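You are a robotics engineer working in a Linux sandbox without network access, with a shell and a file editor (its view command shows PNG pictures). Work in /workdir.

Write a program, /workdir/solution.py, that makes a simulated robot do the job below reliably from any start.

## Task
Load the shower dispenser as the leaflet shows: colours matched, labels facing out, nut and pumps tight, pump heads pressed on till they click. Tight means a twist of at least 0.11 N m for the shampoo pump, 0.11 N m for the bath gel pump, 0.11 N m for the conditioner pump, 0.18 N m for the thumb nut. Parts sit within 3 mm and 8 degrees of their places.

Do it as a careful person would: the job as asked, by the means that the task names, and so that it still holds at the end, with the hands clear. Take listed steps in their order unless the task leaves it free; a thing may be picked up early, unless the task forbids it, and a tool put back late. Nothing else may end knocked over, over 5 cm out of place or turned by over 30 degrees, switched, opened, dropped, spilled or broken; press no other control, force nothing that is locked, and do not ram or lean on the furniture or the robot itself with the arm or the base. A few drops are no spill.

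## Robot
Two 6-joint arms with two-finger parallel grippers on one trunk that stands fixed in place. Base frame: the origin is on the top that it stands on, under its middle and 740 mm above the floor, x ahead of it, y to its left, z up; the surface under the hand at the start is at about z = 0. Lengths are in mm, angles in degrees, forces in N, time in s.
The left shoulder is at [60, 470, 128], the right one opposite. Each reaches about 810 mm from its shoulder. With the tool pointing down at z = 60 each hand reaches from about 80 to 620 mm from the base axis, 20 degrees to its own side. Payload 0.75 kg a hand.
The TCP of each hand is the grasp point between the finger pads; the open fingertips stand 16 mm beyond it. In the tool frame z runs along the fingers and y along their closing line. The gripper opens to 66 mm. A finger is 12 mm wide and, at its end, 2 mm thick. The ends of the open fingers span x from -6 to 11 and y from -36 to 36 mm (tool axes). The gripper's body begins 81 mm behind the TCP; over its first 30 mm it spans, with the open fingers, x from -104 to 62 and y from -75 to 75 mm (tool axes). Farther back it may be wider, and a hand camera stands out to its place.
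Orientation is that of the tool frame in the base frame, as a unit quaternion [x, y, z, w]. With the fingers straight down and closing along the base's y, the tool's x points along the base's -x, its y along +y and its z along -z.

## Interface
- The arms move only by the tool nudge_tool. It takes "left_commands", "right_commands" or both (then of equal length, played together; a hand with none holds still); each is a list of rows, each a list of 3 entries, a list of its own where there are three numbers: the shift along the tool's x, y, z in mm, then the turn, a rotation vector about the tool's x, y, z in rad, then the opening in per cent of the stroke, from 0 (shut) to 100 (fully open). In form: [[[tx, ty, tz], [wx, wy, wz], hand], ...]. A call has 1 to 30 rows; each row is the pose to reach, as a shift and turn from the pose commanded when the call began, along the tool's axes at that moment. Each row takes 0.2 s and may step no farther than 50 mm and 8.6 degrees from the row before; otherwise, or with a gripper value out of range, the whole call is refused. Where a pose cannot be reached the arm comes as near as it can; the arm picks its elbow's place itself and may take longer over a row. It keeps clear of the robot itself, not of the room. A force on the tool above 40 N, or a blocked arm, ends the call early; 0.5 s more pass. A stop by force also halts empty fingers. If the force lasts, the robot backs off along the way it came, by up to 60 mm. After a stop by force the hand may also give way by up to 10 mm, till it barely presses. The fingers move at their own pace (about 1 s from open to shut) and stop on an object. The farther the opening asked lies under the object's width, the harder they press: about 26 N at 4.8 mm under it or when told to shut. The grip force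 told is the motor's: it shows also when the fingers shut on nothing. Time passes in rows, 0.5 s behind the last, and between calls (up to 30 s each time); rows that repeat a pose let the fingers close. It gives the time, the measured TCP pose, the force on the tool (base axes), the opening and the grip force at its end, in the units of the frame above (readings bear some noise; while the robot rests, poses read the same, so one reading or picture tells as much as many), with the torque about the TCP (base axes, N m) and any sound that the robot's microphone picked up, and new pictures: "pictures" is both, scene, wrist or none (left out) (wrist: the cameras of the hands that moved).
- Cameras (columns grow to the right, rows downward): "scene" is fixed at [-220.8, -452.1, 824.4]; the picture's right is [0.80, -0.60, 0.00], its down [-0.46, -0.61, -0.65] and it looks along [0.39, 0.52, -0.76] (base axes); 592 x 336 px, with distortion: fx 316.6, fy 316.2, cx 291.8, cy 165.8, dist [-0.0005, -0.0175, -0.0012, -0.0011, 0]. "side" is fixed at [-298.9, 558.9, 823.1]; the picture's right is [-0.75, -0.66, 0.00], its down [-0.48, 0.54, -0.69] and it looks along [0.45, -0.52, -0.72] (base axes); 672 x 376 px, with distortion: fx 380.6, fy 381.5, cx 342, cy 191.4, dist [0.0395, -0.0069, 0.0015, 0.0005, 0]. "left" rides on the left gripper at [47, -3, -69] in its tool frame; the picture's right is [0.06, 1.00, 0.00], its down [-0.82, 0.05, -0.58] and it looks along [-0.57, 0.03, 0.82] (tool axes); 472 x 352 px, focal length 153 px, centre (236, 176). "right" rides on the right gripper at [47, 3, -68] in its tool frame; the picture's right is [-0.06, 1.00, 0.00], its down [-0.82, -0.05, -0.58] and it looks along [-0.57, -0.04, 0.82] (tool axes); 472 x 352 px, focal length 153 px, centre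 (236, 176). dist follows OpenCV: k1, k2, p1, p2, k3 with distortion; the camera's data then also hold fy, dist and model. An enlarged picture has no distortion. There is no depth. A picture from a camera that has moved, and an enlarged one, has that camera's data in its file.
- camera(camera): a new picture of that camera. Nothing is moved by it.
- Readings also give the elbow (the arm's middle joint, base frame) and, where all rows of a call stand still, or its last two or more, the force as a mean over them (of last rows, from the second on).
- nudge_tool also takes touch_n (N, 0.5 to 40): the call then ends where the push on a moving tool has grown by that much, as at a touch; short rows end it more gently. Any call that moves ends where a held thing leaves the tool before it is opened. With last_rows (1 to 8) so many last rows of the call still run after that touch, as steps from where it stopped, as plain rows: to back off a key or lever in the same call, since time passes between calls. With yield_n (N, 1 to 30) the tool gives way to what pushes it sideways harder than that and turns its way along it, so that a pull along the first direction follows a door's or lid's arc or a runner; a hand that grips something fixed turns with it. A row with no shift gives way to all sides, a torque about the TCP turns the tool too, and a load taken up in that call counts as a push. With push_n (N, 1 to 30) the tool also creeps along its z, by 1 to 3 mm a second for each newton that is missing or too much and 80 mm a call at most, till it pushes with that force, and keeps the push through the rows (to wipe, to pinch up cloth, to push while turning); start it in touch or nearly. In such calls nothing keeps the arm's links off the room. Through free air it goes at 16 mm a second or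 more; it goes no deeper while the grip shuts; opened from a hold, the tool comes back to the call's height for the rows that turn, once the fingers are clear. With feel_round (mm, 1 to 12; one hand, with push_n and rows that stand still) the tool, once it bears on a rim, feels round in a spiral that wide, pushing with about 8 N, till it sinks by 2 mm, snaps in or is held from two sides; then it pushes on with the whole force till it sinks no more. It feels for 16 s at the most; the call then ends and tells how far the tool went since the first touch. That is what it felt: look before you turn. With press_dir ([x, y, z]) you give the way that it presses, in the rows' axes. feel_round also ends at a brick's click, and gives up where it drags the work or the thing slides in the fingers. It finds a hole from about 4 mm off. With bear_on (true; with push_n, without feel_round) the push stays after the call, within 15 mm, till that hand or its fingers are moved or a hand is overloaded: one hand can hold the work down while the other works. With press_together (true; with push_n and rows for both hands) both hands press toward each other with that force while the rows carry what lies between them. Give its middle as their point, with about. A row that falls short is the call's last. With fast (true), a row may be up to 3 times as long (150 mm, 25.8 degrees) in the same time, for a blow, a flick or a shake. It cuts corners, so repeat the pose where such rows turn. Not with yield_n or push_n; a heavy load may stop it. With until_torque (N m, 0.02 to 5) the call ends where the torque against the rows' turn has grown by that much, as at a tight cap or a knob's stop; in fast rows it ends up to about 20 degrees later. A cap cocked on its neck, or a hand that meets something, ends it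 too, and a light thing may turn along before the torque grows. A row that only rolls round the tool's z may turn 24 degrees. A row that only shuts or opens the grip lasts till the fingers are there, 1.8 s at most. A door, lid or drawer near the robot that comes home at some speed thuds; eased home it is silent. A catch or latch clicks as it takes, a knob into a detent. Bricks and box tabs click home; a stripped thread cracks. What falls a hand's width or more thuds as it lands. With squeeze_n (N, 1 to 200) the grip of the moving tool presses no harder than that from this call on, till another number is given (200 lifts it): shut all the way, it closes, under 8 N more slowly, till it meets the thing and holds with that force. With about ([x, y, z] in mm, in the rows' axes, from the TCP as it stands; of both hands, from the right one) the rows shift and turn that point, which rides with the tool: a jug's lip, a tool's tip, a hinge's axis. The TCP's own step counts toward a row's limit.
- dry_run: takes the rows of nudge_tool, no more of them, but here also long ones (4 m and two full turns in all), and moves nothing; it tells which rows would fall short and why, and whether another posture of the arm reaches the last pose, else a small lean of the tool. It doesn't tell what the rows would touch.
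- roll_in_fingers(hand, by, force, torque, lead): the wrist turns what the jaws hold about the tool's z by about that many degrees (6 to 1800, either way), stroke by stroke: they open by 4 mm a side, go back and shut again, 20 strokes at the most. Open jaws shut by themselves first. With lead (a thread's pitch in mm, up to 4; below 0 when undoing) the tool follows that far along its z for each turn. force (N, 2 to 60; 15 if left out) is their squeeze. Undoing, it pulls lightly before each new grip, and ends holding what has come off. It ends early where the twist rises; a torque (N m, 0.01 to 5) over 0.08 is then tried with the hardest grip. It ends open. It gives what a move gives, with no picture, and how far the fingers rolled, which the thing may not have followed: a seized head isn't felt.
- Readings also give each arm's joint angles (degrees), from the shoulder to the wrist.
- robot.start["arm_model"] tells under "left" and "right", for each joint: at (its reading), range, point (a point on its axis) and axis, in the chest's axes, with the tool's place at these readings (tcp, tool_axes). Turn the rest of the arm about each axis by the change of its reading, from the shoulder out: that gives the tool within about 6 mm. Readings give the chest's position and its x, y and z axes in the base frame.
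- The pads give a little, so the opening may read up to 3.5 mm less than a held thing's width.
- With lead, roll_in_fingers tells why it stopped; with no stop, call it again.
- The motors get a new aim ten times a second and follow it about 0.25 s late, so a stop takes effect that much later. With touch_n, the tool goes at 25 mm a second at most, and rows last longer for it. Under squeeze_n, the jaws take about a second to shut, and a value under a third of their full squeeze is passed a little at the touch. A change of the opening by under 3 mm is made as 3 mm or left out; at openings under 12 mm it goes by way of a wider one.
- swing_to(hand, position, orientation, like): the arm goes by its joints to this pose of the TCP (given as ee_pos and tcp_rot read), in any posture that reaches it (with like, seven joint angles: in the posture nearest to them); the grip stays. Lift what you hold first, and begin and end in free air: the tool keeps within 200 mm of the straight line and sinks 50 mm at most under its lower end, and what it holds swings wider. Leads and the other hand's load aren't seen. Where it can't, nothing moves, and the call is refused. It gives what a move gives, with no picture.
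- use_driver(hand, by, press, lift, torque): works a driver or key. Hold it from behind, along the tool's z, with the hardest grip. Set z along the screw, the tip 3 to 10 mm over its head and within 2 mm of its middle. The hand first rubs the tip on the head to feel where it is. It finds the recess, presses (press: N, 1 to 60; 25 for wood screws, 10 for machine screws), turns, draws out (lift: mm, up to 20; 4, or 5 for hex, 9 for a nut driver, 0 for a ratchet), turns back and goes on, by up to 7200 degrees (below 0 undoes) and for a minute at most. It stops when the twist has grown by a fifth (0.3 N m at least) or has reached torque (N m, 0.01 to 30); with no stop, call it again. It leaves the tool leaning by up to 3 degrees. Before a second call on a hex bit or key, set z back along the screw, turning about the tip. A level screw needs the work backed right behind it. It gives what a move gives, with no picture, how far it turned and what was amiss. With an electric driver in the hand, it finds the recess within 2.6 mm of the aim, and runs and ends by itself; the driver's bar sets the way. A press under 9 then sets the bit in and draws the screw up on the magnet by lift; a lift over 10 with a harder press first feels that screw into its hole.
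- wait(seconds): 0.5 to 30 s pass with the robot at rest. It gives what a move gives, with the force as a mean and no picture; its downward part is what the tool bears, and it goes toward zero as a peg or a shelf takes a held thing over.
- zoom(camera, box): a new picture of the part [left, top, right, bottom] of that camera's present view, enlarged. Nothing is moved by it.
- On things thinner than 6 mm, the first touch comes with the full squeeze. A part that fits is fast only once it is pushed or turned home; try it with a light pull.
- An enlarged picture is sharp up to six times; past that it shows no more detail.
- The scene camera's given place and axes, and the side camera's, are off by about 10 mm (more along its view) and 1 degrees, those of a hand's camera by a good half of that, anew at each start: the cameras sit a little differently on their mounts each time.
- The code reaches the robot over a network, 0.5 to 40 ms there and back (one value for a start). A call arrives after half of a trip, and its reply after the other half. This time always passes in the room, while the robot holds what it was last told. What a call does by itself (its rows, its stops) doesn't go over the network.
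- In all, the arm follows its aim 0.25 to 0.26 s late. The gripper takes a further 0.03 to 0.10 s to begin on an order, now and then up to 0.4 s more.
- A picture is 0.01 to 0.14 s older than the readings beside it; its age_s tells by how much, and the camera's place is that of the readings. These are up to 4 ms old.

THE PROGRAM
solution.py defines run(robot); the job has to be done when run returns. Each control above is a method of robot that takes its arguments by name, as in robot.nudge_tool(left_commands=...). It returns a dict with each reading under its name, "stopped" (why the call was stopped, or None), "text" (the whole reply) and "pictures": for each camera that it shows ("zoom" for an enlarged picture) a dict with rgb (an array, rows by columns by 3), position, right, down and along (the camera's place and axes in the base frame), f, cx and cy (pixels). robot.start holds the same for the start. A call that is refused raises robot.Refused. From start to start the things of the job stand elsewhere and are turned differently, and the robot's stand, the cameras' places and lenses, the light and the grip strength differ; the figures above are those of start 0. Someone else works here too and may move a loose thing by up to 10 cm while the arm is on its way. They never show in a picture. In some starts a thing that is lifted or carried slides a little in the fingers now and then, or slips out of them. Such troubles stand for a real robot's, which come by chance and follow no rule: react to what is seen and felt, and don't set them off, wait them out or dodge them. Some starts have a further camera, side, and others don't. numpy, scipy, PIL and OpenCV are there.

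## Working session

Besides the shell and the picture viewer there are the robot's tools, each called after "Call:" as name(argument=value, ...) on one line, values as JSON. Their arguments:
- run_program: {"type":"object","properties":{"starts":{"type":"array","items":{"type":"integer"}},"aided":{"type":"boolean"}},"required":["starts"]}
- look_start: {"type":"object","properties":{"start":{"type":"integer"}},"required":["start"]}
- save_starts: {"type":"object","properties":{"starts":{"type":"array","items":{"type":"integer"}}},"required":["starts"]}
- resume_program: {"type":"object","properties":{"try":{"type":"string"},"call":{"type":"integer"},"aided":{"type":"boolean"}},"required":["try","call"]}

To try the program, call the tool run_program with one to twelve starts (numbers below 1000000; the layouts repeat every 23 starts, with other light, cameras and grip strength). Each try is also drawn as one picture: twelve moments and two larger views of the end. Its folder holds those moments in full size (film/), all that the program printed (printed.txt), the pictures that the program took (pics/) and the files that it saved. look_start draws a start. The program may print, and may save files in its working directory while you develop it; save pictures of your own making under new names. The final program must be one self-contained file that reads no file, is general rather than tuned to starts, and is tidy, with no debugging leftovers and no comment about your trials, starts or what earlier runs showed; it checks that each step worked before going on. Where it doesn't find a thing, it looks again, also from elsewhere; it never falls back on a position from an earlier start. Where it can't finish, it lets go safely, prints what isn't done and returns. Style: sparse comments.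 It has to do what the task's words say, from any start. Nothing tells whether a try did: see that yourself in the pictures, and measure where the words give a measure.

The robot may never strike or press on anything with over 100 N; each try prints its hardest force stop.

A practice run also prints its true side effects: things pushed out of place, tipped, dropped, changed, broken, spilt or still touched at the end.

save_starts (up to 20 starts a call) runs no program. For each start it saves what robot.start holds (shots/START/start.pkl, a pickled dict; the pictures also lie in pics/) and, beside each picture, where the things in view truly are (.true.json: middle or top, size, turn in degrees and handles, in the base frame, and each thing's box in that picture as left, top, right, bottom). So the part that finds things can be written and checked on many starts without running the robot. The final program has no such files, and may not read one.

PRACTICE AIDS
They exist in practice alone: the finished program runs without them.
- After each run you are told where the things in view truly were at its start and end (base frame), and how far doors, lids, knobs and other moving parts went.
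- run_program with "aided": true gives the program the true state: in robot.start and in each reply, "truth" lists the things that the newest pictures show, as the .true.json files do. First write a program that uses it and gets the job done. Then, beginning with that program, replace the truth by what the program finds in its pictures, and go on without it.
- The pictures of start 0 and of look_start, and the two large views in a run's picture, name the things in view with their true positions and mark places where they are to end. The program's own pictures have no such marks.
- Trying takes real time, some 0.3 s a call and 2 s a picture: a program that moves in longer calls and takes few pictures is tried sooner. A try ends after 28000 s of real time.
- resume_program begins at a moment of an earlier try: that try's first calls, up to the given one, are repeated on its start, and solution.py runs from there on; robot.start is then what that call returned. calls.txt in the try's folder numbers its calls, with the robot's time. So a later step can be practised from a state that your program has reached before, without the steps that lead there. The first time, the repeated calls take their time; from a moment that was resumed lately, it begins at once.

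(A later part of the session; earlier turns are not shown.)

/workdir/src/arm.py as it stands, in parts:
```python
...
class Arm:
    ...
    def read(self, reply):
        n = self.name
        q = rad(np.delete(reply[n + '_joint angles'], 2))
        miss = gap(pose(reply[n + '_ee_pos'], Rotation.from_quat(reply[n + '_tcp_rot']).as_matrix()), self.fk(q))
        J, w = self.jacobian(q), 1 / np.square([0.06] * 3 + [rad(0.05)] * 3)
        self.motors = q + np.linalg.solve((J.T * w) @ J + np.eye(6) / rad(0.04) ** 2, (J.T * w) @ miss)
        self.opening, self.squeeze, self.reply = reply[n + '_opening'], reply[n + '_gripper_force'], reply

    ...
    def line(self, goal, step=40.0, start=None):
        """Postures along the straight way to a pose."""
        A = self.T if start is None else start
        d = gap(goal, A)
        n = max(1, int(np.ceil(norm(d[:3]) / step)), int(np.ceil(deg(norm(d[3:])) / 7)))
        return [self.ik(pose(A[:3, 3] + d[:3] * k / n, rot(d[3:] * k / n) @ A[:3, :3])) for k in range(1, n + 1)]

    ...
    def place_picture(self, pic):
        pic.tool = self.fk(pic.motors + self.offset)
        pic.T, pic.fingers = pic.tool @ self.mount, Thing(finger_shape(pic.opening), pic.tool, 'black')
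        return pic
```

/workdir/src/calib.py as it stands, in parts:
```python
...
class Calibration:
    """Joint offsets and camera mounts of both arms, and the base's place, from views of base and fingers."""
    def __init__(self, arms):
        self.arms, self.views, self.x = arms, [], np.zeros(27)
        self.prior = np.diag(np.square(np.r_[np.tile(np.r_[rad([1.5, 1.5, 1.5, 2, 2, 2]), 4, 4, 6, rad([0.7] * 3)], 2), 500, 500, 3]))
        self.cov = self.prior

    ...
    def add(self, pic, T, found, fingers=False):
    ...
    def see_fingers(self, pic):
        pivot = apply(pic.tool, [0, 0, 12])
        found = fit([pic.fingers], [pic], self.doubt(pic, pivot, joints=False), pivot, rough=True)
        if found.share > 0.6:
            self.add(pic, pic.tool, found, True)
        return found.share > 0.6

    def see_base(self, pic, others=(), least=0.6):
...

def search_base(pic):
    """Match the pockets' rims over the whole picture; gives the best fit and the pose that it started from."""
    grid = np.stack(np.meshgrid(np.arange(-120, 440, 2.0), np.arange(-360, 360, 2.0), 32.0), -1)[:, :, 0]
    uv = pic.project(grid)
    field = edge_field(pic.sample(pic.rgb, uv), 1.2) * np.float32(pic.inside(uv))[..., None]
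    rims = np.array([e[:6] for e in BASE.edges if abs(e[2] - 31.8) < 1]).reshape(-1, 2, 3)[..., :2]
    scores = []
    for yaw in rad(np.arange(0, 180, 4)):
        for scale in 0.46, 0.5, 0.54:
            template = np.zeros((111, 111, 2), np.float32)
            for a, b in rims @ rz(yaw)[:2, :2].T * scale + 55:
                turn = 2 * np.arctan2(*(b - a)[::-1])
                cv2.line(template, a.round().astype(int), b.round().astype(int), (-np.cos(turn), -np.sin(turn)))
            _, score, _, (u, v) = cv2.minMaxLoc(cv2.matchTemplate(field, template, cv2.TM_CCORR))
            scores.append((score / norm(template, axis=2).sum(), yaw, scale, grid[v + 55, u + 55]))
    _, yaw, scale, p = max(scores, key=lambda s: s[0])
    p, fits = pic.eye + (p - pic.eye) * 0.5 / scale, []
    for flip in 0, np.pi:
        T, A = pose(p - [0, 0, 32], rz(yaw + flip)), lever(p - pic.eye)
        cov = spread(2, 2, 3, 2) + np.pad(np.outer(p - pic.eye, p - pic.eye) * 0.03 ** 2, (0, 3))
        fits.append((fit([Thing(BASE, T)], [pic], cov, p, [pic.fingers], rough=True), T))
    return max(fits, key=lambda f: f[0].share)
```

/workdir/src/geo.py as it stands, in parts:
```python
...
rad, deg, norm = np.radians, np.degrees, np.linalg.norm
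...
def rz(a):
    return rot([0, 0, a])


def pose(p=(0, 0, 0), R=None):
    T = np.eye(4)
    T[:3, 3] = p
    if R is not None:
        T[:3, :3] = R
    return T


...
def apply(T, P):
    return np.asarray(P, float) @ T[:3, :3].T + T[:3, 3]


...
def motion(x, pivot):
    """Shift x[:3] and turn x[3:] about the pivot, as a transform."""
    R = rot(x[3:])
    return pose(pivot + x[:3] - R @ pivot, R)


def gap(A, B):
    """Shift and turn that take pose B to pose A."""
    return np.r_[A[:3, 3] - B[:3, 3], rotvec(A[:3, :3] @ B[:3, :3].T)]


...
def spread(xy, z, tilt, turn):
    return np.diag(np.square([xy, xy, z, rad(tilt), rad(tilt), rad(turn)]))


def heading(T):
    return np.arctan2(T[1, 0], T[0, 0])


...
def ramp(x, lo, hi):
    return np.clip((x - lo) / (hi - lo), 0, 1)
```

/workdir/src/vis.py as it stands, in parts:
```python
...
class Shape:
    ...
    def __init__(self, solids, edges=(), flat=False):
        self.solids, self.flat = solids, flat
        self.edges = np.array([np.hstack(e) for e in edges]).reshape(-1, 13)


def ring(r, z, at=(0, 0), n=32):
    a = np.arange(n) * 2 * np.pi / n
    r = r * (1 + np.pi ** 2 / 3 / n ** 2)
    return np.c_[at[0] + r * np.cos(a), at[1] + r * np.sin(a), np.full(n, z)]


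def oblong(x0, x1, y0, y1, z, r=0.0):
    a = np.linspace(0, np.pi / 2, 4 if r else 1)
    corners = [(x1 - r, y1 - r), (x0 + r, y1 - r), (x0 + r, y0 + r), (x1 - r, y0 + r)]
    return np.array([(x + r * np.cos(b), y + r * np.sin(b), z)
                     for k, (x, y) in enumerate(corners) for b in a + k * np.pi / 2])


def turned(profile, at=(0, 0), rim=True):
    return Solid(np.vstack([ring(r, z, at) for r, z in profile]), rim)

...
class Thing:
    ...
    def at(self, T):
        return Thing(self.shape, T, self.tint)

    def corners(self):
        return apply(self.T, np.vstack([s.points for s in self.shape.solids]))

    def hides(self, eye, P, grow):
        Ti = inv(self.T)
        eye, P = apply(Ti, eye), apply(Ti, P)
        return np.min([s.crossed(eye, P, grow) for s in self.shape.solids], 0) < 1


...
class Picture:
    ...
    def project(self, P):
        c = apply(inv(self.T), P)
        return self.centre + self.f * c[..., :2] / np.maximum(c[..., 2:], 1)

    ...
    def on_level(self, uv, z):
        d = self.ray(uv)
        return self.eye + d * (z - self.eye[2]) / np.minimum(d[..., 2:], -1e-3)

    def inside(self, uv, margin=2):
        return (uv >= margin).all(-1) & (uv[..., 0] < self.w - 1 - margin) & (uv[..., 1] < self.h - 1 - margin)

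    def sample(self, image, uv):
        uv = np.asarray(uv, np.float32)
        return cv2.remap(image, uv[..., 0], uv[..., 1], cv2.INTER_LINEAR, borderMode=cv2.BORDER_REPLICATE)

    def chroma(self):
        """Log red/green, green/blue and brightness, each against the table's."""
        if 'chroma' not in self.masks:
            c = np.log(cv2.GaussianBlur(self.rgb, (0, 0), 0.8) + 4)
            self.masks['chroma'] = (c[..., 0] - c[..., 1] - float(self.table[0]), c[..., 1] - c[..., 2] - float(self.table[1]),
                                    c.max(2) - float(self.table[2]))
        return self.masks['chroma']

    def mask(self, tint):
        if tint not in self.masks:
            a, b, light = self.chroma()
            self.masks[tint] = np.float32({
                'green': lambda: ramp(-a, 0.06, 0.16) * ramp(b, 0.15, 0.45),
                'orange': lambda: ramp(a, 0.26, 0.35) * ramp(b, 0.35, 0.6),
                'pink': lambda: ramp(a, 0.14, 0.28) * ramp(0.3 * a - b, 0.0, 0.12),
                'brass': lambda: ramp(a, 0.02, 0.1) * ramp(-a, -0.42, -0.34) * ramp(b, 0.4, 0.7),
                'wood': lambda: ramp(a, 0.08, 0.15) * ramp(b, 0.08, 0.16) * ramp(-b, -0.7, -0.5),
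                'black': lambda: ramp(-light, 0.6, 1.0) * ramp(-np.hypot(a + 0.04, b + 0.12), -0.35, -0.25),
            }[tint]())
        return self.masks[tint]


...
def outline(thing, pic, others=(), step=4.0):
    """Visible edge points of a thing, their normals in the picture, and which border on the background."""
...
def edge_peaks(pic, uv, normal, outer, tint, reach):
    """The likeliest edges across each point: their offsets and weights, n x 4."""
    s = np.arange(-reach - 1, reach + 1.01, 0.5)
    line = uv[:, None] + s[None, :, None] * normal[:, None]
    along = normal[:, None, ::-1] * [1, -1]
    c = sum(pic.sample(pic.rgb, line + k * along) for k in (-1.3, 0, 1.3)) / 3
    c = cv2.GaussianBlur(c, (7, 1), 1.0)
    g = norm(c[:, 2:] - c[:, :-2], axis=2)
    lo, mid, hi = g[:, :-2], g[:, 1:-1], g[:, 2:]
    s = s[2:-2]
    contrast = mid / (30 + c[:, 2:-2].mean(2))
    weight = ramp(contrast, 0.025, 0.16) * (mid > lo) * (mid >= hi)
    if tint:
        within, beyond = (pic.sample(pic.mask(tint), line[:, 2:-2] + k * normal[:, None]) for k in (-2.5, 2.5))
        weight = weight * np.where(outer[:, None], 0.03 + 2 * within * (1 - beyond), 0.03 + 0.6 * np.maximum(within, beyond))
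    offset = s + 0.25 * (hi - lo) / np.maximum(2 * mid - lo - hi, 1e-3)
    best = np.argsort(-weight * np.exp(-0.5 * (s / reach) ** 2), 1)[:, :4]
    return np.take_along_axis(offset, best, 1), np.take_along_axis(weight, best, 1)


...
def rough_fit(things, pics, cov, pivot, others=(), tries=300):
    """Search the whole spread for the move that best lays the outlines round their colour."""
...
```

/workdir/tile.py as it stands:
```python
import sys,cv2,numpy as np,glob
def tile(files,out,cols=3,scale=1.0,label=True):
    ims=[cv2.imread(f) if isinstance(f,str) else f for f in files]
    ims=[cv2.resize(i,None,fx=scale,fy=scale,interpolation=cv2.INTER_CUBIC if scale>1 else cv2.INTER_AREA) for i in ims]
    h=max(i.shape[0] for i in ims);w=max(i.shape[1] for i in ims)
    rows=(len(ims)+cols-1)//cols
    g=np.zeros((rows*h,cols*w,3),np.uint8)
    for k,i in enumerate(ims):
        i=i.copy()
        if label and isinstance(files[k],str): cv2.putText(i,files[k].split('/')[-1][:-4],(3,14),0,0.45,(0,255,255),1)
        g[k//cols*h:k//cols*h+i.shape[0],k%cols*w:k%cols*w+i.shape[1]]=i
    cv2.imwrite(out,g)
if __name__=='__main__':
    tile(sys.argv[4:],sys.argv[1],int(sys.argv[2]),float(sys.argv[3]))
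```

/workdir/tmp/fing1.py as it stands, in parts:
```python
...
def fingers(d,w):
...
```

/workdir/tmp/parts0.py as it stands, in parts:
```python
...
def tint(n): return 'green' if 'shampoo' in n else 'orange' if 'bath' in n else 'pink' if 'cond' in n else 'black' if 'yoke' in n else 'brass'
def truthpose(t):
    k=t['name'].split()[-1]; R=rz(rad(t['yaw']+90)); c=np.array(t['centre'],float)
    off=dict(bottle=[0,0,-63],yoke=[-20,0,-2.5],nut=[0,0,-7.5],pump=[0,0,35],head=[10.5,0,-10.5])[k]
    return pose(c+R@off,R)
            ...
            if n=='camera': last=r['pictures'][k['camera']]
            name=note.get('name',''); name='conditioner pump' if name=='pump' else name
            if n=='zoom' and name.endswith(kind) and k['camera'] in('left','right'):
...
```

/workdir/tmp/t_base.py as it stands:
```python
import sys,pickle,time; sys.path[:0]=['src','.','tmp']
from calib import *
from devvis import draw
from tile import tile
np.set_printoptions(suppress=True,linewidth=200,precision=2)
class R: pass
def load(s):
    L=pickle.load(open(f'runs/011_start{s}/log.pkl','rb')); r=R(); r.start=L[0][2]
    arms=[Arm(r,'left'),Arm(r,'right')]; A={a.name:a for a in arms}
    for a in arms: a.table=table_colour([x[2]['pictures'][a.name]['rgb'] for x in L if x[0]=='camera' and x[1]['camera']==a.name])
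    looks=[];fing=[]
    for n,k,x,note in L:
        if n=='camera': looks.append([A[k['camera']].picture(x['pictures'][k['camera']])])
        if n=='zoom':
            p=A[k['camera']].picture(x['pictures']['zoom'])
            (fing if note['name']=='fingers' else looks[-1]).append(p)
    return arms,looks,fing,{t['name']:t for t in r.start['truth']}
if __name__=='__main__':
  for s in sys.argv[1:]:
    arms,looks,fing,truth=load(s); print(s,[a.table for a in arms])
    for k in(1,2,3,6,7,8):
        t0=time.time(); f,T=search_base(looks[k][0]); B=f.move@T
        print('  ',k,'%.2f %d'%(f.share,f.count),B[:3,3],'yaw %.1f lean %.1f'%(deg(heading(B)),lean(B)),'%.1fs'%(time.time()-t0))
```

```bash
cd /workdir; python3 - <<'EOF'
s=open('src/calib.py').read()
s=s.replace("rad([1.5, 1.5, 1.5, 2, 2, 2])","rad([2.0] * 6)")
s=s.replace('''

def search_base(pic):''','''
    def find_base(self, pic):
        found, T = search_base(pic)
        good = found.share > 0.82 and found.count > 150
        if good:
            if not any(not view[4] for view in self.views):
                self.x[24:] = *(found.move @ T)[:2, 3], heading(found.move @ T)
            self.add(pic, T, found)
        return good


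def search_base(pic):''')
open('src/calib.py','w').write(s)
EOF
cat > tmp/t_cal.py <<'EOF'
from t_base import *
def calibrated(s,verbose=False):
    arms,looks,fing,truth=load(s); C=Calibration(arms)
    for p in fing:
        ok=C.see_fingers(p.arm.place_picture(p))
        if verbose: print('fing',ok,C.x[6:12] if p.arm is arms[0] else C.x[18:24])
    for a in arms:
        mine=[l for l in looks if l[0].arm is a]
        for k in(2,1,3):
            if C.find_base(a.place_picture(mine[k][0])): break
        for j,l in enumerate(mine):
            if j!=k:
                ok=C.see_base(a.place_picture(l[0]))
                if verbose: print(a.name,j,ok)
    for l in looks:
        for p in l: p.arm.place_picture(p)
    if verbose:
        print(s,'base',C.x[24:26],deg(C.x[26]),np.sqrt(np.diag(C.cov))[24:26],'off',deg(C.x[:6]),deg(C.x[12:18]))
        for pic,seen,point,info,f in C.views:
            g=gap(pic.T@seen@pose(point),(pic.tool if f else C.base)@pose(point)); print('   ',pic.arm.name,f,g[:3],deg(g[3:]))
    return arms,looks,C,truth
if __name__=='__main__':
    out=[]
    for s in sys.argv[1:]:
        arms,looks,C,truth=calibrated(s,s==sys.argv[1]); print(s,len(C.views),C.x[24:26],deg(C.x[26]))
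        G=np.stack(np.meshgrid(-28.4,np.arange(95,-95,-.5),np.arange(40,0,-.5),indexing='ij'),-1)[0].transpose(1,0,2)
        for l in looks:
            e=apply(inv(C.base),l[0].eye)
            if e[0]<-75:
                for p in l[1:]:
                    uv=p.project(apply(C.base,G))
                    if p.inside(uv).mean()>.5: out.append(np.clip(p.sample(p.rgb,uv)[...,::-1]*1.4,0,255).astype(np.uint8))
    tile(out,'tmp/a.png',3)
EOF
python3 tmp/t_cal.py 22 10 11 5 1 18 21 3
```

```text
fing True [ 8.8  -1.74  2.99 -0.    0.    0.  ]
fing True [ 8.85 -1.75  3.01 -0.    0.    0.  ]
fing True [-4.85  0.68 -6.16 -0.   -0.01  0.01]
fing True [-4.8   0.65 -6.16 -0.   -0.01  0.01]
left 0 True
left 1 True
left 3 True
left 4 True
right 0 True
right 1 True
right 3 False
right 4 False
22 base [157.95   3.94] -0.04149229575413842 [2.14 1.43] off [ 1.9   0.25  0.61 -5.64 -0.04 -1.56] [-0.76  0.07  0.26  0.86  1.35 -0.31]
    left True [-0.04 -0.02  0.01] [ 0.01 -0.13  0.08]
    left True [-0.05  0.    0.03] [-0.09 -0.15  0.07]
    right True [-0.01 -0.   -0.02] [-0.02  0.02  0.02]
    right True [0.   0.01 0.02] [-0.04  0.06  0.03]
    left False [-0.49 -0.33  0.34] [ 0.11 -0.5  -0.1 ]
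    left False [0.54 1.68 2.02] [-0.04 -0.06  0.13]
    left False [ 0.6  -0.39 -0.16] [-0.08 -0.06  0.02]
    left False [-0.32  0.56 -0.5 ] [ 0.25 -0.07 -0.09]
    left False [ 0.25  0.28 -0.35] [ 0.06 -0.01  0.1 ]
    right False [-0.61  0.05 -0.35] [ 0.41 -0.27  0.24]
    right False [ 0.6  -0.7   0.66] [-0.03 -0.13 -0.14]
    right False [ 0.22 -0.11 -0.02] [ 0.04 -0.05 -0.06]
22 12 [157.95   3.94] -0.04149229575413842
10 13 [139.14 -47.06] -179.70166874526058
11 12 [162.14 -48.91] 0.8405226699508449
5 11 [160.28  49.  ] -0.06912158130389419
1 12 [159.74 -48.16] -0.06707266639501652
18 11 [162.75 -49.11] 0.3052246687116597
21 10 [155.41  50.82] -0.3454934389524324
3 12 [166.15 -48.77] -0.5700549250006133
```

View /workdir/tmp/a.png

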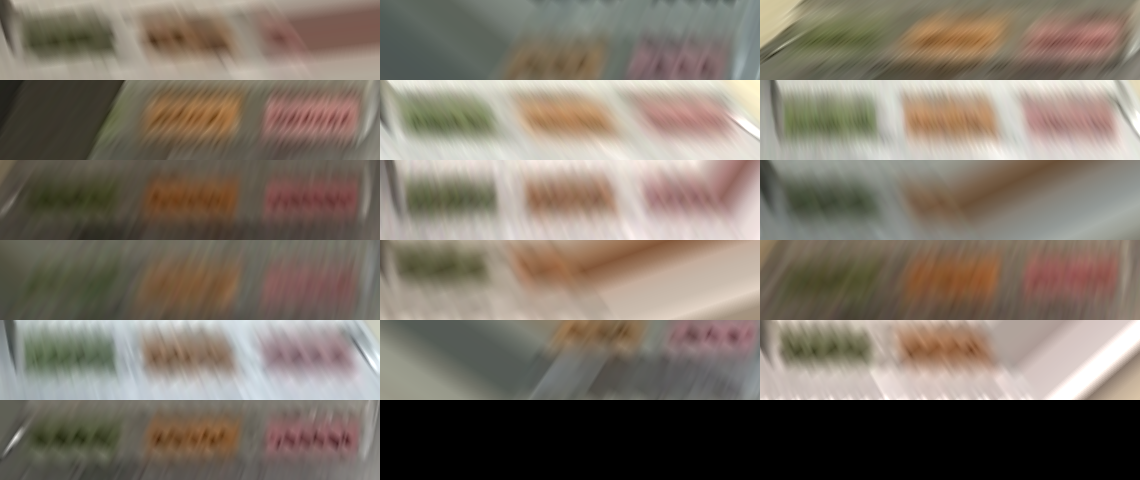

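```bash
cd /workdir; python3 - <<'EOF'
s=open('src/vis.py').read()
s=s.replace('''        self.edges = np.array([np.hstack(e) for e in edges]).reshape(-1, 13)
''','''        self.edges = np.array([np.hstack(e) for e in edges]).reshape(-1, 13)
        self.points = np.vstack([s.points for s in solids])

    def distance(self, P):
        """At most the distance of each point from the shape; below zero inside it."""
        out = np.full(len(P), np.inf)
        for s in self.solids:
            d = norm(P - s.mid, axis=1) - s.radius
            near = d < 30
            d[near] = np.maximum(d[near], (P[near] @ s.planes[:, :3].T + s.planes[:, 3]).max(1))
            out = np.minimum(out, d)
        return out

    def cloud(self, count):
        """Points spread through it."""
        P = np.random.default_rng(0).uniform(self.points.min(0), self.points.max(0), (12 * count, 3))
        return P[self.distance(P) < 0][:count]
''')
s=s.replace("np.vstack([s.points for s in self.shape.solids]))","self.shape.points)")
open('src/vis.py','w').write(s)
EOF
cat > src/find.py <<'EOF'
from calib import *


# ---------------------------------------------------------------- finding things

def contrast(thing, pic, others=()):
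    """How well the thing's colour fills its outline and ends there, and the share of the outline in view."""
    P, normal, outer = outline(thing, pic, [pic.fingers, *others], 1.5)
    if outer.sum() < 8:
        return None
    uv, normal, m = pic.project(P[outer])[None], normal[outer], pic.mask(thing.tint)
    reach = max(1.5, 0.14 * norm(uv[0].std(0)))
    return float((pic.sample(m, uv - reach * normal) - pic.sample(m, uv + reach * normal)).mean())


def detect(thing, rests, pics, others=(), allowed=lambda T: True):
    """The likeliest pose of a thing among its ways of resting, and a score for it (0 to 1)."""
    cloud, trials = thing.shape.cloud(70), []
    for rest in rests:
        P = apply(rest, cloud)
        core, size = P.mean(0), np.sqrt(2 * P.var(0).sum())
        spots = []
        for pic in pics:
            _, _, stats, middles = cv2.connectedComponentsWithStats(np.uint8(pic.mask(thing.tint) > 0.4))
            p = pic.on_level(middles[1:], core[2])
            area = stats[1:, 4] / (pic.f * size / np.maximum((p - pic.eye) @ pic.T[:3, 2], 1)) ** 2
            spots += list(p[(area > 0.25) & (area < 6) & (norm(p - pic.eye, axis=1) < 650) & (stats[1:, 4] > 5)])
        spots = np.array([p for p in spots if allowed(pose(p))]).reshape(-1, 3)
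        if not len(spots):
            continue
        turns = np.array([rz(a) for a in rad(np.arange(0, 360, 15))])
        Q = spots[:, None, None] + ((P - core) @ turns.transpose(0, 2, 1))[None]
        cover, seen = np.zeros(Q.shape[:2]), np.full(len(spots), 0.7)
        for pic in pics:
            ok = pic.inside(pic.project(spots), 5) & ~pic.fingers.hides(pic.eye, spots, 3)
            weight = ok * (350 / np.maximum(norm(spots - pic.eye, axis=1), 350)) ** 3
            m = pic.sample(pic.mask(thing.tint), pic.project(Q).reshape(len(spots), -1, 2))
            cover, seen = cover + weight[:, None] * m.reshape(Q.shape[:3]).mean(2), seen + weight
        cover /= seen[:, None]
        for _ in range(3):
            i, k = np.unravel_index(cover.argmax(), cover.shape)
            if cover[i, k] > 0.15:
                trials.append((pose(spots[i] - turns[k] @ core, turns[k]) @ rest, spots[i], size))
            cover[norm(spots - spots[i], axis=1) < 1.5 * size] = 0
    best = None, 0.0
    for T, spot, size in trials:
        near = sorted((p for p in pics if p.inside(p.project(spot), 5) and not p.fingers.hides(p.eye, spot[None], 3)[0]),
                      key=lambda p: norm(p.eye - spot))[:4]
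        x, _ = rough_fit([thing.at(T)], near, spread(3 + size / 6, 2, 0.3, 14), spot, others, 200)
        T = motion(x, spot) @ T
        scores = [c for c in (contrast(thing.at(T), p, others) for p in near) if c is not None]
        score = sum(scores) / (len(scores) + 0.3)
        if score > best[1]:
            best = T, score
    return best
EOF
cat > tmp/t_find.py <<'EOF'
from t_cal import *
from find import *
from parts0 import truthpose,tint
SH=dict(bottle=BOTTLE,yoke=YOKE,nut=NUT,pump=PUMP,head=HEAD)
for s in sys.argv[1:]:
    arms,looks,C,truth=calibrated(s); pics=[l[0] for l in looks]; o=[]; t0=time.time()
    for n,t in truth.items():
        k=n.split()[-1]
        if k not in SH: continue
        T,sc=detect(Thing(SH[k],None,tint(n)),[pose([0,0,114 if k=='pump' else 8 if k=='yoke' else 0])],pics)
        if T is None: o.append(f'{tint(n)[0]}{k[0]} NONE'); continue
        g=gap(T,truthpose(t)); y=deg(g[5]); y=(y+45)%90-45 if k=='bottle' else 0 if k in('nut','pump') else y
        o.append(f'{tint(n)[0]}{k[0]} {sc:.2f} {norm(g[:2]):.0f}/{y:.0f}')
    print(s,' | '.join(o),'%.1fs'%(time.time()-t0))
EOF
python3 tmp/t_find.py 22 10 11 5 1 18 21 3
```

```text
22 gb 0.47 9/0 | ob 0.38 7/-0 | pb 0.82 4/-0 | by 0.22 175/73 | bn 0.65 5/0 | gp 0.44 4/0 | op 0.66 4/0 | pp 0.71 6/0 | gh 0.58 5/-1 | oh 0.43 4/-1 | ph 0.78 5/-1 0.8s
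10 gb 0.72 2/-2 | ob 0.54 1/-3 | pb 0.70 2/1 | by 0.65 3/1 | bn 0.49 4/0 | gp 0.34 3/0 | op 0.83 3/0 | pp 0.70 4/0 | gh 0.57 3/0 | oh 0.35 3/0 | ph 0.84 4/1 0.8s
11 gb 0.53 4/9 | ob 0.39 6/19 | pb 0.79 2/1 | by 0.16 253/-72 | bn 0.43 4/0 | gp 0.41 7/0 | op 0.61 5/0 | pp 0.72 5/0 | gh 0.21 6/2 | oh 0.24 401/112 | ph 0.80 6/1 0.8s
5 gb 0.56 2/1 | ob 0.34 3/-1 | pb 0.68 1/1 | by 0.15 230/-71 | bn 0.28 65/0 | gp 0.45 2/0 | op 0.69 1/0 | pp 0.68 1/0 | gh 0.53 2/1 | oh 0.33 2/3 | ph 0.76 2/-2 0.8s
1 gb 0.53 0/4 | ob 0.49 2/-4 | pb 0.79 2/1 | by 0.18 220/97 | bn 0.33 3/0 | gp 0.41 2/0 | op 0.65 2/0 | pp 0.66 2/0 | gh 0.57 2/1 | oh 0.20 3/1 | ph 0.75 3/1 0.8s
18 gb 0.56 2/2 | ob 0.54 3/-1 | pb 0.69 1/-2 | by 0.17 214/89 | bn 0.25 5/0 | gp 0.39 7/0 | op 0.61 5/0 | pp 0.69 5/0 | gh 0.21 567/-88 | oh 0.25 6/2 | ph 0.82 5/2 0.9s
21 gb 0.51 3/4 | ob 0.51 3/-7 | pb 0.81 2/2 | by 0.18 609/-154 | bn 0.34 6/0 | gp 0.24 1/0 | op 0.37 6/0 | pp 0.53 6/0 | gh 0.46 4/-2 | oh 0.14 5/9 | ph 0.45 5/-3 0.8s
3 gb 0.47 8/1 | ob 0.56 8/4 | pb 0.66 10/-0 | by 0.54 10/-1 | bn 0.58 6/0 | gp 0.46 2/0 | op 0.73 3/0 | pp 0.76 2/0 | gh 0.51 4/-1 | oh 0.32 4/3 | ph 0.86 4/-1 0.8s
```

```bash
cd /workdir; cat > tmp/t_mask.py <<'EOF'
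from t_base import *
COL=dict(green=(0,255,0),orange=(0,128,255),pink=(255,0,255),brass=(0,255,255),black=(255,80,0),wood=(60,80,110))
def comp(p):
    im=np.zeros(p.rgb.shape,np.float32)
    for t,c in COL.items(): im=np.maximum(im,p.mask(t)[...,None]*np.float32(c))
    return im.astype(np.uint8)
if __name__=='__main__':
  out=[]
  for a in sys.argv[1:]:
    s,k=a.split(':'); arms,looks,fing,truth=load(s); p=looks[int(k)][0]
    out+=[np.clip(p.rgb[...,::-1]*1.2,0,255).astype(np.uint8)[:200],comp(p)[:200]]
  tile(out,'tmp/a.png',4,0.85)
EOF
python3 tmp/t_mask.py 22:4 11:4 5:4 1:4 18:9 11:9 21:9 5:8 21:4 18:8
```

```text
(no output)
```

View /workdir/tmp/a.png

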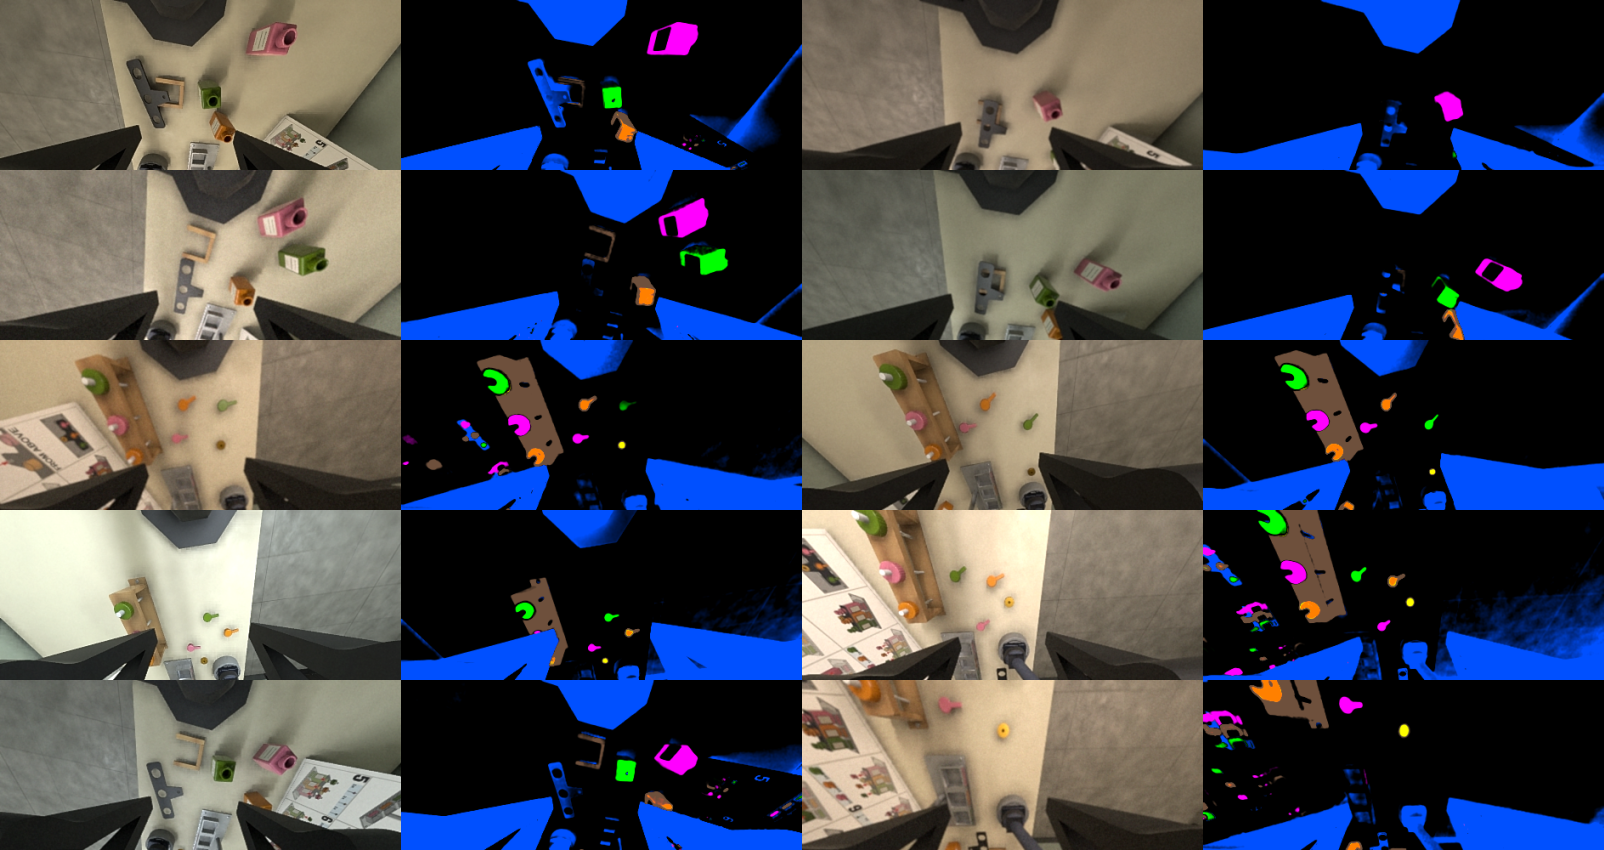

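```bash
cd /workdir; cat > tmp/t_col.py <<'EOF'
from t_cal import *
from find import *
from parts0 import truthpose,tint
SH=dict(bottle=BOTTLE,yoke=YOKE,nut=NUT,pump=PUMP,head=HEAD)
D={}
for s in sys.argv[1:]:
    arms,looks,C,truth=calibrated(s)
    th={n:Thing(SH[n.split()[-1]],truthpose(t),tint(n)) for n,t in truth.items() if n!='leaflet'}
    c=truth['conditioner pump']['centre']; th['rack']=Thing(RACK,pose([c[0],c[1],0]),'wood')
    for l in looks:
        for p in l[1:]:
            ch=np.dstack(p.chroma())
            D.setdefault('table',[]).append(p.sample(ch,p.project(np.array([[[x,y,0] for x in(-40,100,330) for y in(-380,-200,110,380)]])))[0])
            for n,t in th.items():
                k=n.split()[-1]; loc=dict(bottle=[[x,y,z] for x,y in((0,0),(10,10),(10,-10),(15,0)) for z in(20,60,100)],yoke=[[x,y,5] for x in(-6,6) for y in(-30,30)]+[[32,0,5]],nut=[[6,0,12],[-6,0,12],[0,6,12],[0,-6,12]],head=[[0,0,17],[3,3,17],[-3,-3,17]],pump=[[8,0,10],[-8,0,10],[0,8,10],[0,-8,10]],rack=[[x,y,114] for x in(-10,10) for y in(-31,31)])[k]
                P=apply(t.T,loc); uv=p.project(P); ok=p.inside(uv,5)&(norm(P-p.eye,axis=1)<480)
                for o in list(th.values())+[p.fingers]:
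                    if o is not t: ok&=~o.hides(p.eye,P,5)
                if ok.any(): D.setdefault(t.tint,[]).append(p.sample(ch,uv[ok][None])[0])
im=np.zeros((900,900,3),np.uint8); from t_mask import COL; COL['table']=(255,255,255)
for v in np.arange(-1,2.1,.2):
    cv2.line(im,(int(350+v*400),0),(int(350+v*400),899),(50,50,50)); cv2.line(im,(0,int(700-v*400)),(899,int(700-v*400)),(50,50,50)); cv2.putText(im,'%.1f'%v,(int(350+v*400),890),0,.4,(200,200,200)); cv2.putText(im,'%.1f'%v,(0,int(700-v*400)),0,.4,(200,200,200))
for t,v in D.items():
    v=np.vstack(v); print(t,len(v),np.percentile(v,[10,50,90],axis=0).T.round(2).tolist())
    for a,b,l in v: cv2.circle(im,(int(350+a*400),int(700-b*400)),1,COL[t],-1)
cv2.imwrite('tmp/a.png',im)
EOF
python3 tmp/t_col.py 22 10 11 5 1 18 21 3 | cut -c1-200
```

```text
table 1920 [[-0.04, 0.0, 0.03], [-0.12, -0.01, 0.03], [-1.38, -0.1, 0.12]]
green 397 [[-0.31, -0.25, -0.08], [0.08, 0.85, 1.44], [-1.33, -0.69, -0.28]]
orange 438 [[0.09, 0.42, 0.52], [0.02, 0.91, 1.59], [-0.88, -0.17, 0.06]]
pink 371 [[0.25, 0.49, 0.58], [-0.3, -0.27, -0.1], [-0.72, -0.12, 0.06]]
black 113 [[-0.05, -0.04, -0.02], [-0.17, -0.15, -0.12], [-1.38, -0.93, -0.58]]
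brass 104 [[-0.01, 0.2, 0.23], [0.28, 0.89, 1.05], [-0.7, -0.34, 0.43]]
wood 73 [[0.17, 0.19, 0.23], [0.14, 0.21, 0.25], [-0.38, -0.24, -0.13]]
```

View /workdir/tmp/a.png

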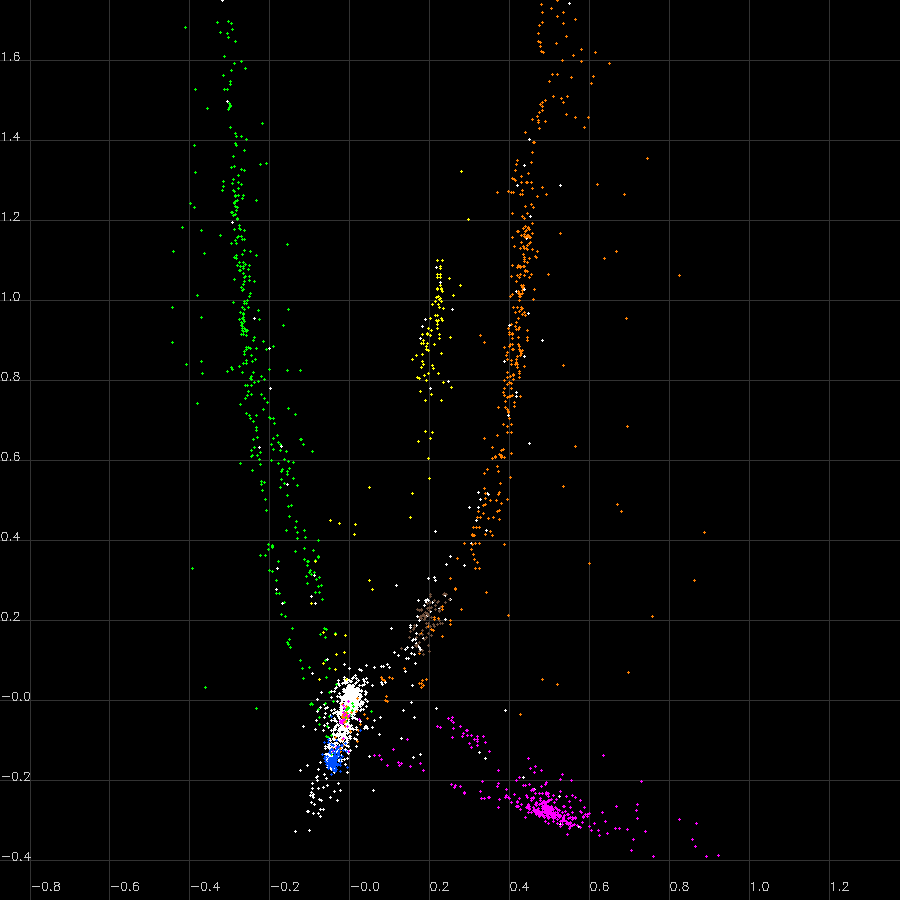

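```bash
cd /workdir; python3 - <<'EOF'
s=open('src/vis.py').read()
old=s[s.index("            self.masks[tint] = np.float32({"):s.index("            }[tint]())")]
new='''            redder = a - 0.28 * np.minimum(b, 1)
            self.masks[tint] = np.float32({
                'green': lambda: ramp(0.35 * b - a, 0.06, 0.3) * ramp(-a, 0, 0.06) * ramp(b, -0.05, 0.1),
                'orange': lambda: ramp(a + 0.35 * b, 0.1, 0.6) * ramp(b, 0, 0.12) * ramp(redder, 0, 0.08),
                'pink': lambda: ramp(a, 0.08, 0.3) * ramp(0.3 * a - b, 0, 0.1),
                'brass': lambda: ramp(b, 0.15, 0.55) * ramp(a, -0.05, 0) * ramp(-redder, -0.09, -0.02),
                'wood': lambda: ramp(a, 0.06, 0.15) * ramp(b, 0.05, 0.15) * ramp(-b, -0.6, -0.4),
                'black': lambda: (0.55 * ramp(-b, 0.04, 0.13) * ramp(-light, 0, 0.4) + 0.45 * ramp(-light, 0.3, 1.6))
                * ramp(-np.hypot(a + 0.04, b + 0.15), -0.4, -0.25),
'''
s=s.replace(old,new)
s=s.replace("        weight = weight * np.where(outer[:, None], 0.03 + 2 * within * (1 - beyond), 0.03 + 0.6 * np.maximum(within, beyond))",
"""        ends = 2 * ramp(within - beyond, 0.05, 0.45) * (1 - 0.7 * ramp(beyond, 0.45, 0.85))
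        weight = weight * (0.03 + np.where(outer[:, None], ends, 0.6 * np.maximum(within, beyond)))""")
open('src/vis.py','w').write(s)
s=open('src/find.py').read()
s=s.replace("pic.mask(thing.tint) > 0.4","pic.mask(thing.tint) > 0.42")
open('src/find.py','w').write(s)
EOF
python3 tmp/t_find.py 22 10 11 5 1 18 21 3;python3 tmp/t_mask.py 22:4 11:4 5:4 1:4 18:9 11:9 21:9 5:8 21:4 18:8
```

```text
22 gb 0.65 5/-4 | ob 0.70 4/1 | pb 0.82 4/-1 | by 0.15 176/72 | bn 0.83 5/0 | gp 0.57 4/0 | op 0.47 4/0 | pp 0.72 5/0 | gh 0.72 5/-0 | oh 0.62 5/-2 | ph 0.77 5/-2 0.9s
10 gb 0.75 2/-0 | ob 0.68 2/0 | pb 0.71 3/2 | by 0.38 5/1 | bn 0.65 4/0 | gp 0.52 3/0 | op 0.53 3/0 | pp 0.71 4/0 | gh 0.71 3/0 | oh 0.55 3/0 | ph 0.82 4/1 0.8s
11 gb 0.65 2/3 | ob 0.65 5/8 | pb 0.79 0/2 | by 0.48 1/1 | bn 0.74 4/0 | gp 0.54 7/0 | op 0.45 5/0 | pp 0.67 6/0 | gh 0.34 6/1 | oh 0.50 7/1 | ph 0.79 7/1 0.8s
5 gb 0.66 1/4 | ob 0.58 1/-1 | pb 0.70 1/2 | by 0.19 592/-72 | bn 0.39 3/0 | gp 0.62 2/0 | op 0.44 1/0 | pp 0.69 1/0 | gh 0.65 2/-1 | oh 0.59 2/-0 | ph 0.76 2/-2 0.8s
1 gb 0.72 1/-2 | ob 0.68 2/-1 | pb 0.80 2/1 | by 0.19 581/-64 | bn 0.69 3/0 | gp 0.51 2/0 | op 0.42 2/0 | pp 0.66 2/0 | gh 0.72 2/0 | oh 0.46 2/1 | ph 0.74 3/1 0.9s
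18 gb 0.71 2/2 | ob 0.68 3/-1 | pb 0.59 3/26 | by 0.16 587/72 | bn 0.53 5/0 | gp 0.52 6/0 | op 0.47 5/0 | pp 0.69 5/0 | gh 0.25 586/58 | oh 0.52 6/1 | ph 0.80 5/2 0.9s
21 gb 0.62 2/3 | ob 0.70 3/-1 | pb 0.81 1/1 | by 0.16 609/47 | bn 0.41 6/0 | gp 0.37 6/0 | op 0.29 7/0 | pp 0.54 6/0 | gh 0.59 4/-1 | oh 0.38 5/0 | ph 0.45 5/-3 0.9s
3 gb 0.63 8/-0 | ob 0.72 8/2 | pb 0.68 10/-1 | by 0.15 666/62 | bn 0.68 6/0 | gp 0.57 2/0 | op 0.49 2/0 | pp 0.75 2/0 | gh 0.65 4/-2 | oh 0.57 4/0 | ph 0.85 4/-1 0.9s
```

View /workdir/tmp/a.png

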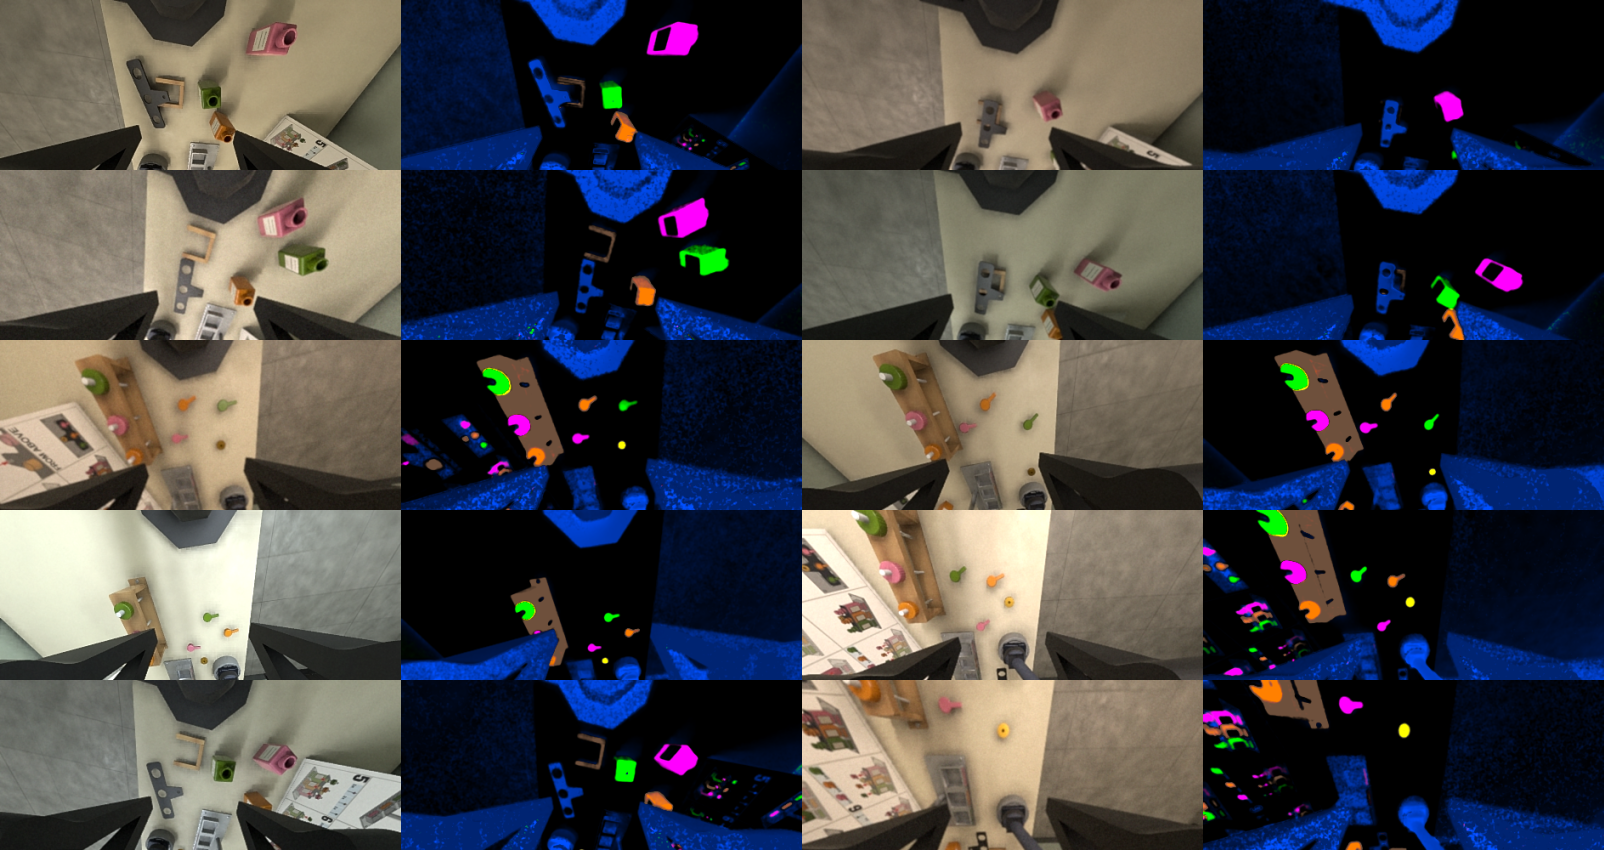

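```bash
cd /workdir; python3 - <<'EOF'
s=open('src/vis.py').read()
old=s[s.index("                'black': lambda:"):s.index("            }[tint]())")]
new='''                'black': lambda: 0.45 * ramp(-light, 0.3, 1.6) * ramp(-b, -0.6, -0.4) + 0.55 * ramp(-np.hypot(a, b + 0.15), -0.5, -0.3)
                * np.maximum(ramp(-b, 0.04, 0.13) * ramp(-a, -0.12, -0.05) * ramp(-light, 0, 0.4), ramp(-light, 1, 1.4)),
'''
s=s.replace(old,new)
s=s.replace('''    def cloud(self, count):
        """Points spread through it."""
        P = np.random.default_rng(0).uniform(self.points.min(0), self.points.max(0), (12 * count, 3))
        return P[self.distance(P) < 0][:count]
''','''    def cloud(self, count, near=-np.inf, far=0.0):
        """Scattered points at a distance between near and far."""
        pad = np.array([far, far, 0])
        P = np.random.default_rng(0).uniform(self.points.min(0) - pad, self.points.max(0) + pad, (20 * count, 3))
        d = self.distance(P)
        return P[(d > near) & (d < far)][:count]
''')
open('src/vis.py','w').write(s)
s=open('src/find.py').read()
old=s[s.index("def detect("):]
new='''def in_view(pic, P, others=()):
    ok = pic.inside(pic.project(P), 5)
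    for other in [pic.fingers, *others]:
        if ok.any():
            ok[ok] = ~other.hides(pic.eye, P[ok], 2)
    return ok


def candidates(thing, rest, pics, others):
    """Poses, resting so, that put the thing on a patch of its colour in most pictures."""
    P = apply(rest, thing.shape.cloud(70))
    core, size = P.mean(0), np.sqrt(2 * P.var(0).sum())
    spots = []
    for pic in pics:
        _, _, stats, middles = cv2.connectedComponentsWithStats(np.uint8(pic.mask(thing.tint) > 0.42))
        p = pic.on_level(middles[1:], core[2])
        area = stats[1:, 4] / (pic.f * size / np.maximum((p - pic.eye) @ pic.T[:3, 2], 1)) ** 2
        p = p[(area > 0.2) & (area < 6) & (norm(p - pic.eye, axis=1) < 650) & (stats[1:, 4] > 5)]
        spots += list(p[in_view(pic, p, others)])
    if not spots:
        return
    spots, count = np.array(spots), len(P)
    P = np.vstack([P, apply(rest, thing.shape.cloud(50, 12, 24))])
    turns = np.array([rz(a) for a in rad(np.arange(0, 360, 15))])
    Q = spots[:, None, None] + ((P - core) @ turns.transpose(0, 2, 1))[None]
    cover, seen = np.zeros(Q.shape[:2]), np.full(len(spots), 0.7)
    for pic in pics:
        weight = in_view(pic, spots, others) * (350 / np.maximum(norm(spots - pic.eye, axis=1), 350)) ** 3
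        m = pic.sample(pic.mask(thing.tint), pic.project(Q).reshape(len(spots), -1, 2)).reshape(Q.shape[:3])
        cover, seen = cover + weight[:, None] * (m[..., :count].mean(2) - 0.8 * m[..., count:].mean(2)), seen + weight
    cover /= seen[:, None]
    for _ in range(4):
        i, k = np.unravel_index(cover.argmax(), cover.shape)
        if cover[i, k] > 0.08:
            yield pose(spots[i] - turns[k] @ core, turns[k]) @ rest, spots[i], size
        cover[norm(spots - spots[i], axis=1) < size] = 0


def detect(thing, rests, pics, others=(), allowed=lambda T: True):
    """The likeliest pose of a thing among its ways of resting, and a score for it (0 to 1)."""
    best = None, 0.0
    for T, spot, size in (c for rest in rests for c in candidates(thing, rest, pics, others)):
        near = sorted((p for p in pics if in_view(p, spot[None], others)[0]), key=lambda p: norm(p.eye - spot))[:4]
        x, _ = rough_fit([thing.at(T)], near, spread(3 + size / 6, 2, 0.3, 14), spot, others, 200)
        T = motion(x, spot) @ T
        scores = [c for c in (contrast(thing.at(T), p, others) for p in near) if c is not None]
        score = sum(scores) / (len(scores) + 0.5)
        if score > best[1] and allowed(T):
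            best = T, score
    return best
'''
s=s.replace(old,new).replace('How well the thing\'s colour fills its outline and ends there, and the share of the outline in view.','How well the thing\'s colour fills its outline and ends there.')
open('src/find.py','w').write(s)
s=open('tmp/t_find.py').read()
s=s.replace("t0=time.time()","t0=time.time(); known=[Thing(STAND,pose()),Thing(BASE,C.base)]").replace("])],pics)","])],pics,known)").replace("        g=gap","        known.append(Thing(SH[k],T)); g=gap")
open('tmp/t_find.py','w').write(s)
EOF
python3 tmp/t_find.py 22 10 11 5 1 18 21 3
```

```text
22 gb 0.62 5/0 | ob 0.68 5/1 | pb 0.81 4/-1 | by 0.46 7/-1 | bn 0.79 5/0 | gp 0.54 4/0 | op 0.44 5/0 | pp 0.68 6/0 | gh 0.57 5/-1 | oh 0.60 5/-3 | ph 0.73 5/-2 2.3s
10 gb 0.72 3/-3 | ob 0.64 2/-2 | pb 0.67 3/-0 | by 0.58 3/1 | bn 0.62 4/0 | gp 0.49 4/0 | op 0.51 3/0 | pp 0.69 4/0 | gh 0.67 3/1 | oh 0.53 4/0 | ph 0.78 4/1 2.0s
11 gb 0.64 2/1 | ob 0.61 6/12 | pb 0.76 1/2 | by 0.47 2/1 | bn 0.75 4/0 | gp 0.49 7/0 | op 0.46 5/0 | pp 0.68 6/0 | gh 0.32 6/0 | oh 0.48 7/2 | ph 0.75 6/1 1.9s
5 gb 0.64 2/2 | ob 0.54 0/7 | pb 0.70 2/2 | by 0.41 4/1 | bn 0.38 2/0 | gp 0.60 2/0 | op 0.42 1/0 | pp 0.67 1/0 | gh 0.63 2/-1 | oh 0.56 1/1 | ph 0.73 1/-2 2.3s
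1 gb 0.68 2/-0 | ob 0.65 2/-1 | pb 0.76 2/3 | by 0.45 1/1 | bn 0.67 2/0 | gp 0.49 1/0 | op 0.41 2/0 | pp 0.63 2/0 | gh 0.69 2/-0 | oh 0.44 2/0 | ph 0.72 3/1 2.4s
18 gb 0.68 3/2 | ob 0.68 3/0 | pb 0.67 2/-4 | by 0.53 1/1 | bn 0.50 5/0 | gp 0.50 6/0 | op 0.46 5/0 | pp 0.65 5/0 | gh 0.20 5/0 | oh 0.49 6/2 | ph 0.76 5/1 2.3s
21 gb 0.59 2/3 | ob 0.66 2/-4 | pb 0.83 1/2 | by 0.50 3/-0 | bn 0.40 5/0 | gp 0.37 6/0 | op 0.29 6/0 | pp 0.53 5/0 | gh 0.66 3/-0 | oh 0.39 4/2 | ph 0.46 4/-3 2.3s
3 gb 0.60 8/2 | ob 0.70 8/-0 | pb 0.70 10/-0 | by 0.51 9/-1 | bn 0.65 6/0 | gp 0.55 2/0 | op 0.46 3/0 | pp 0.73 2/0 | gh 0.62 5/-1 | oh 0.55 4/0 | ph 0.79 4/-1 2.2s
```

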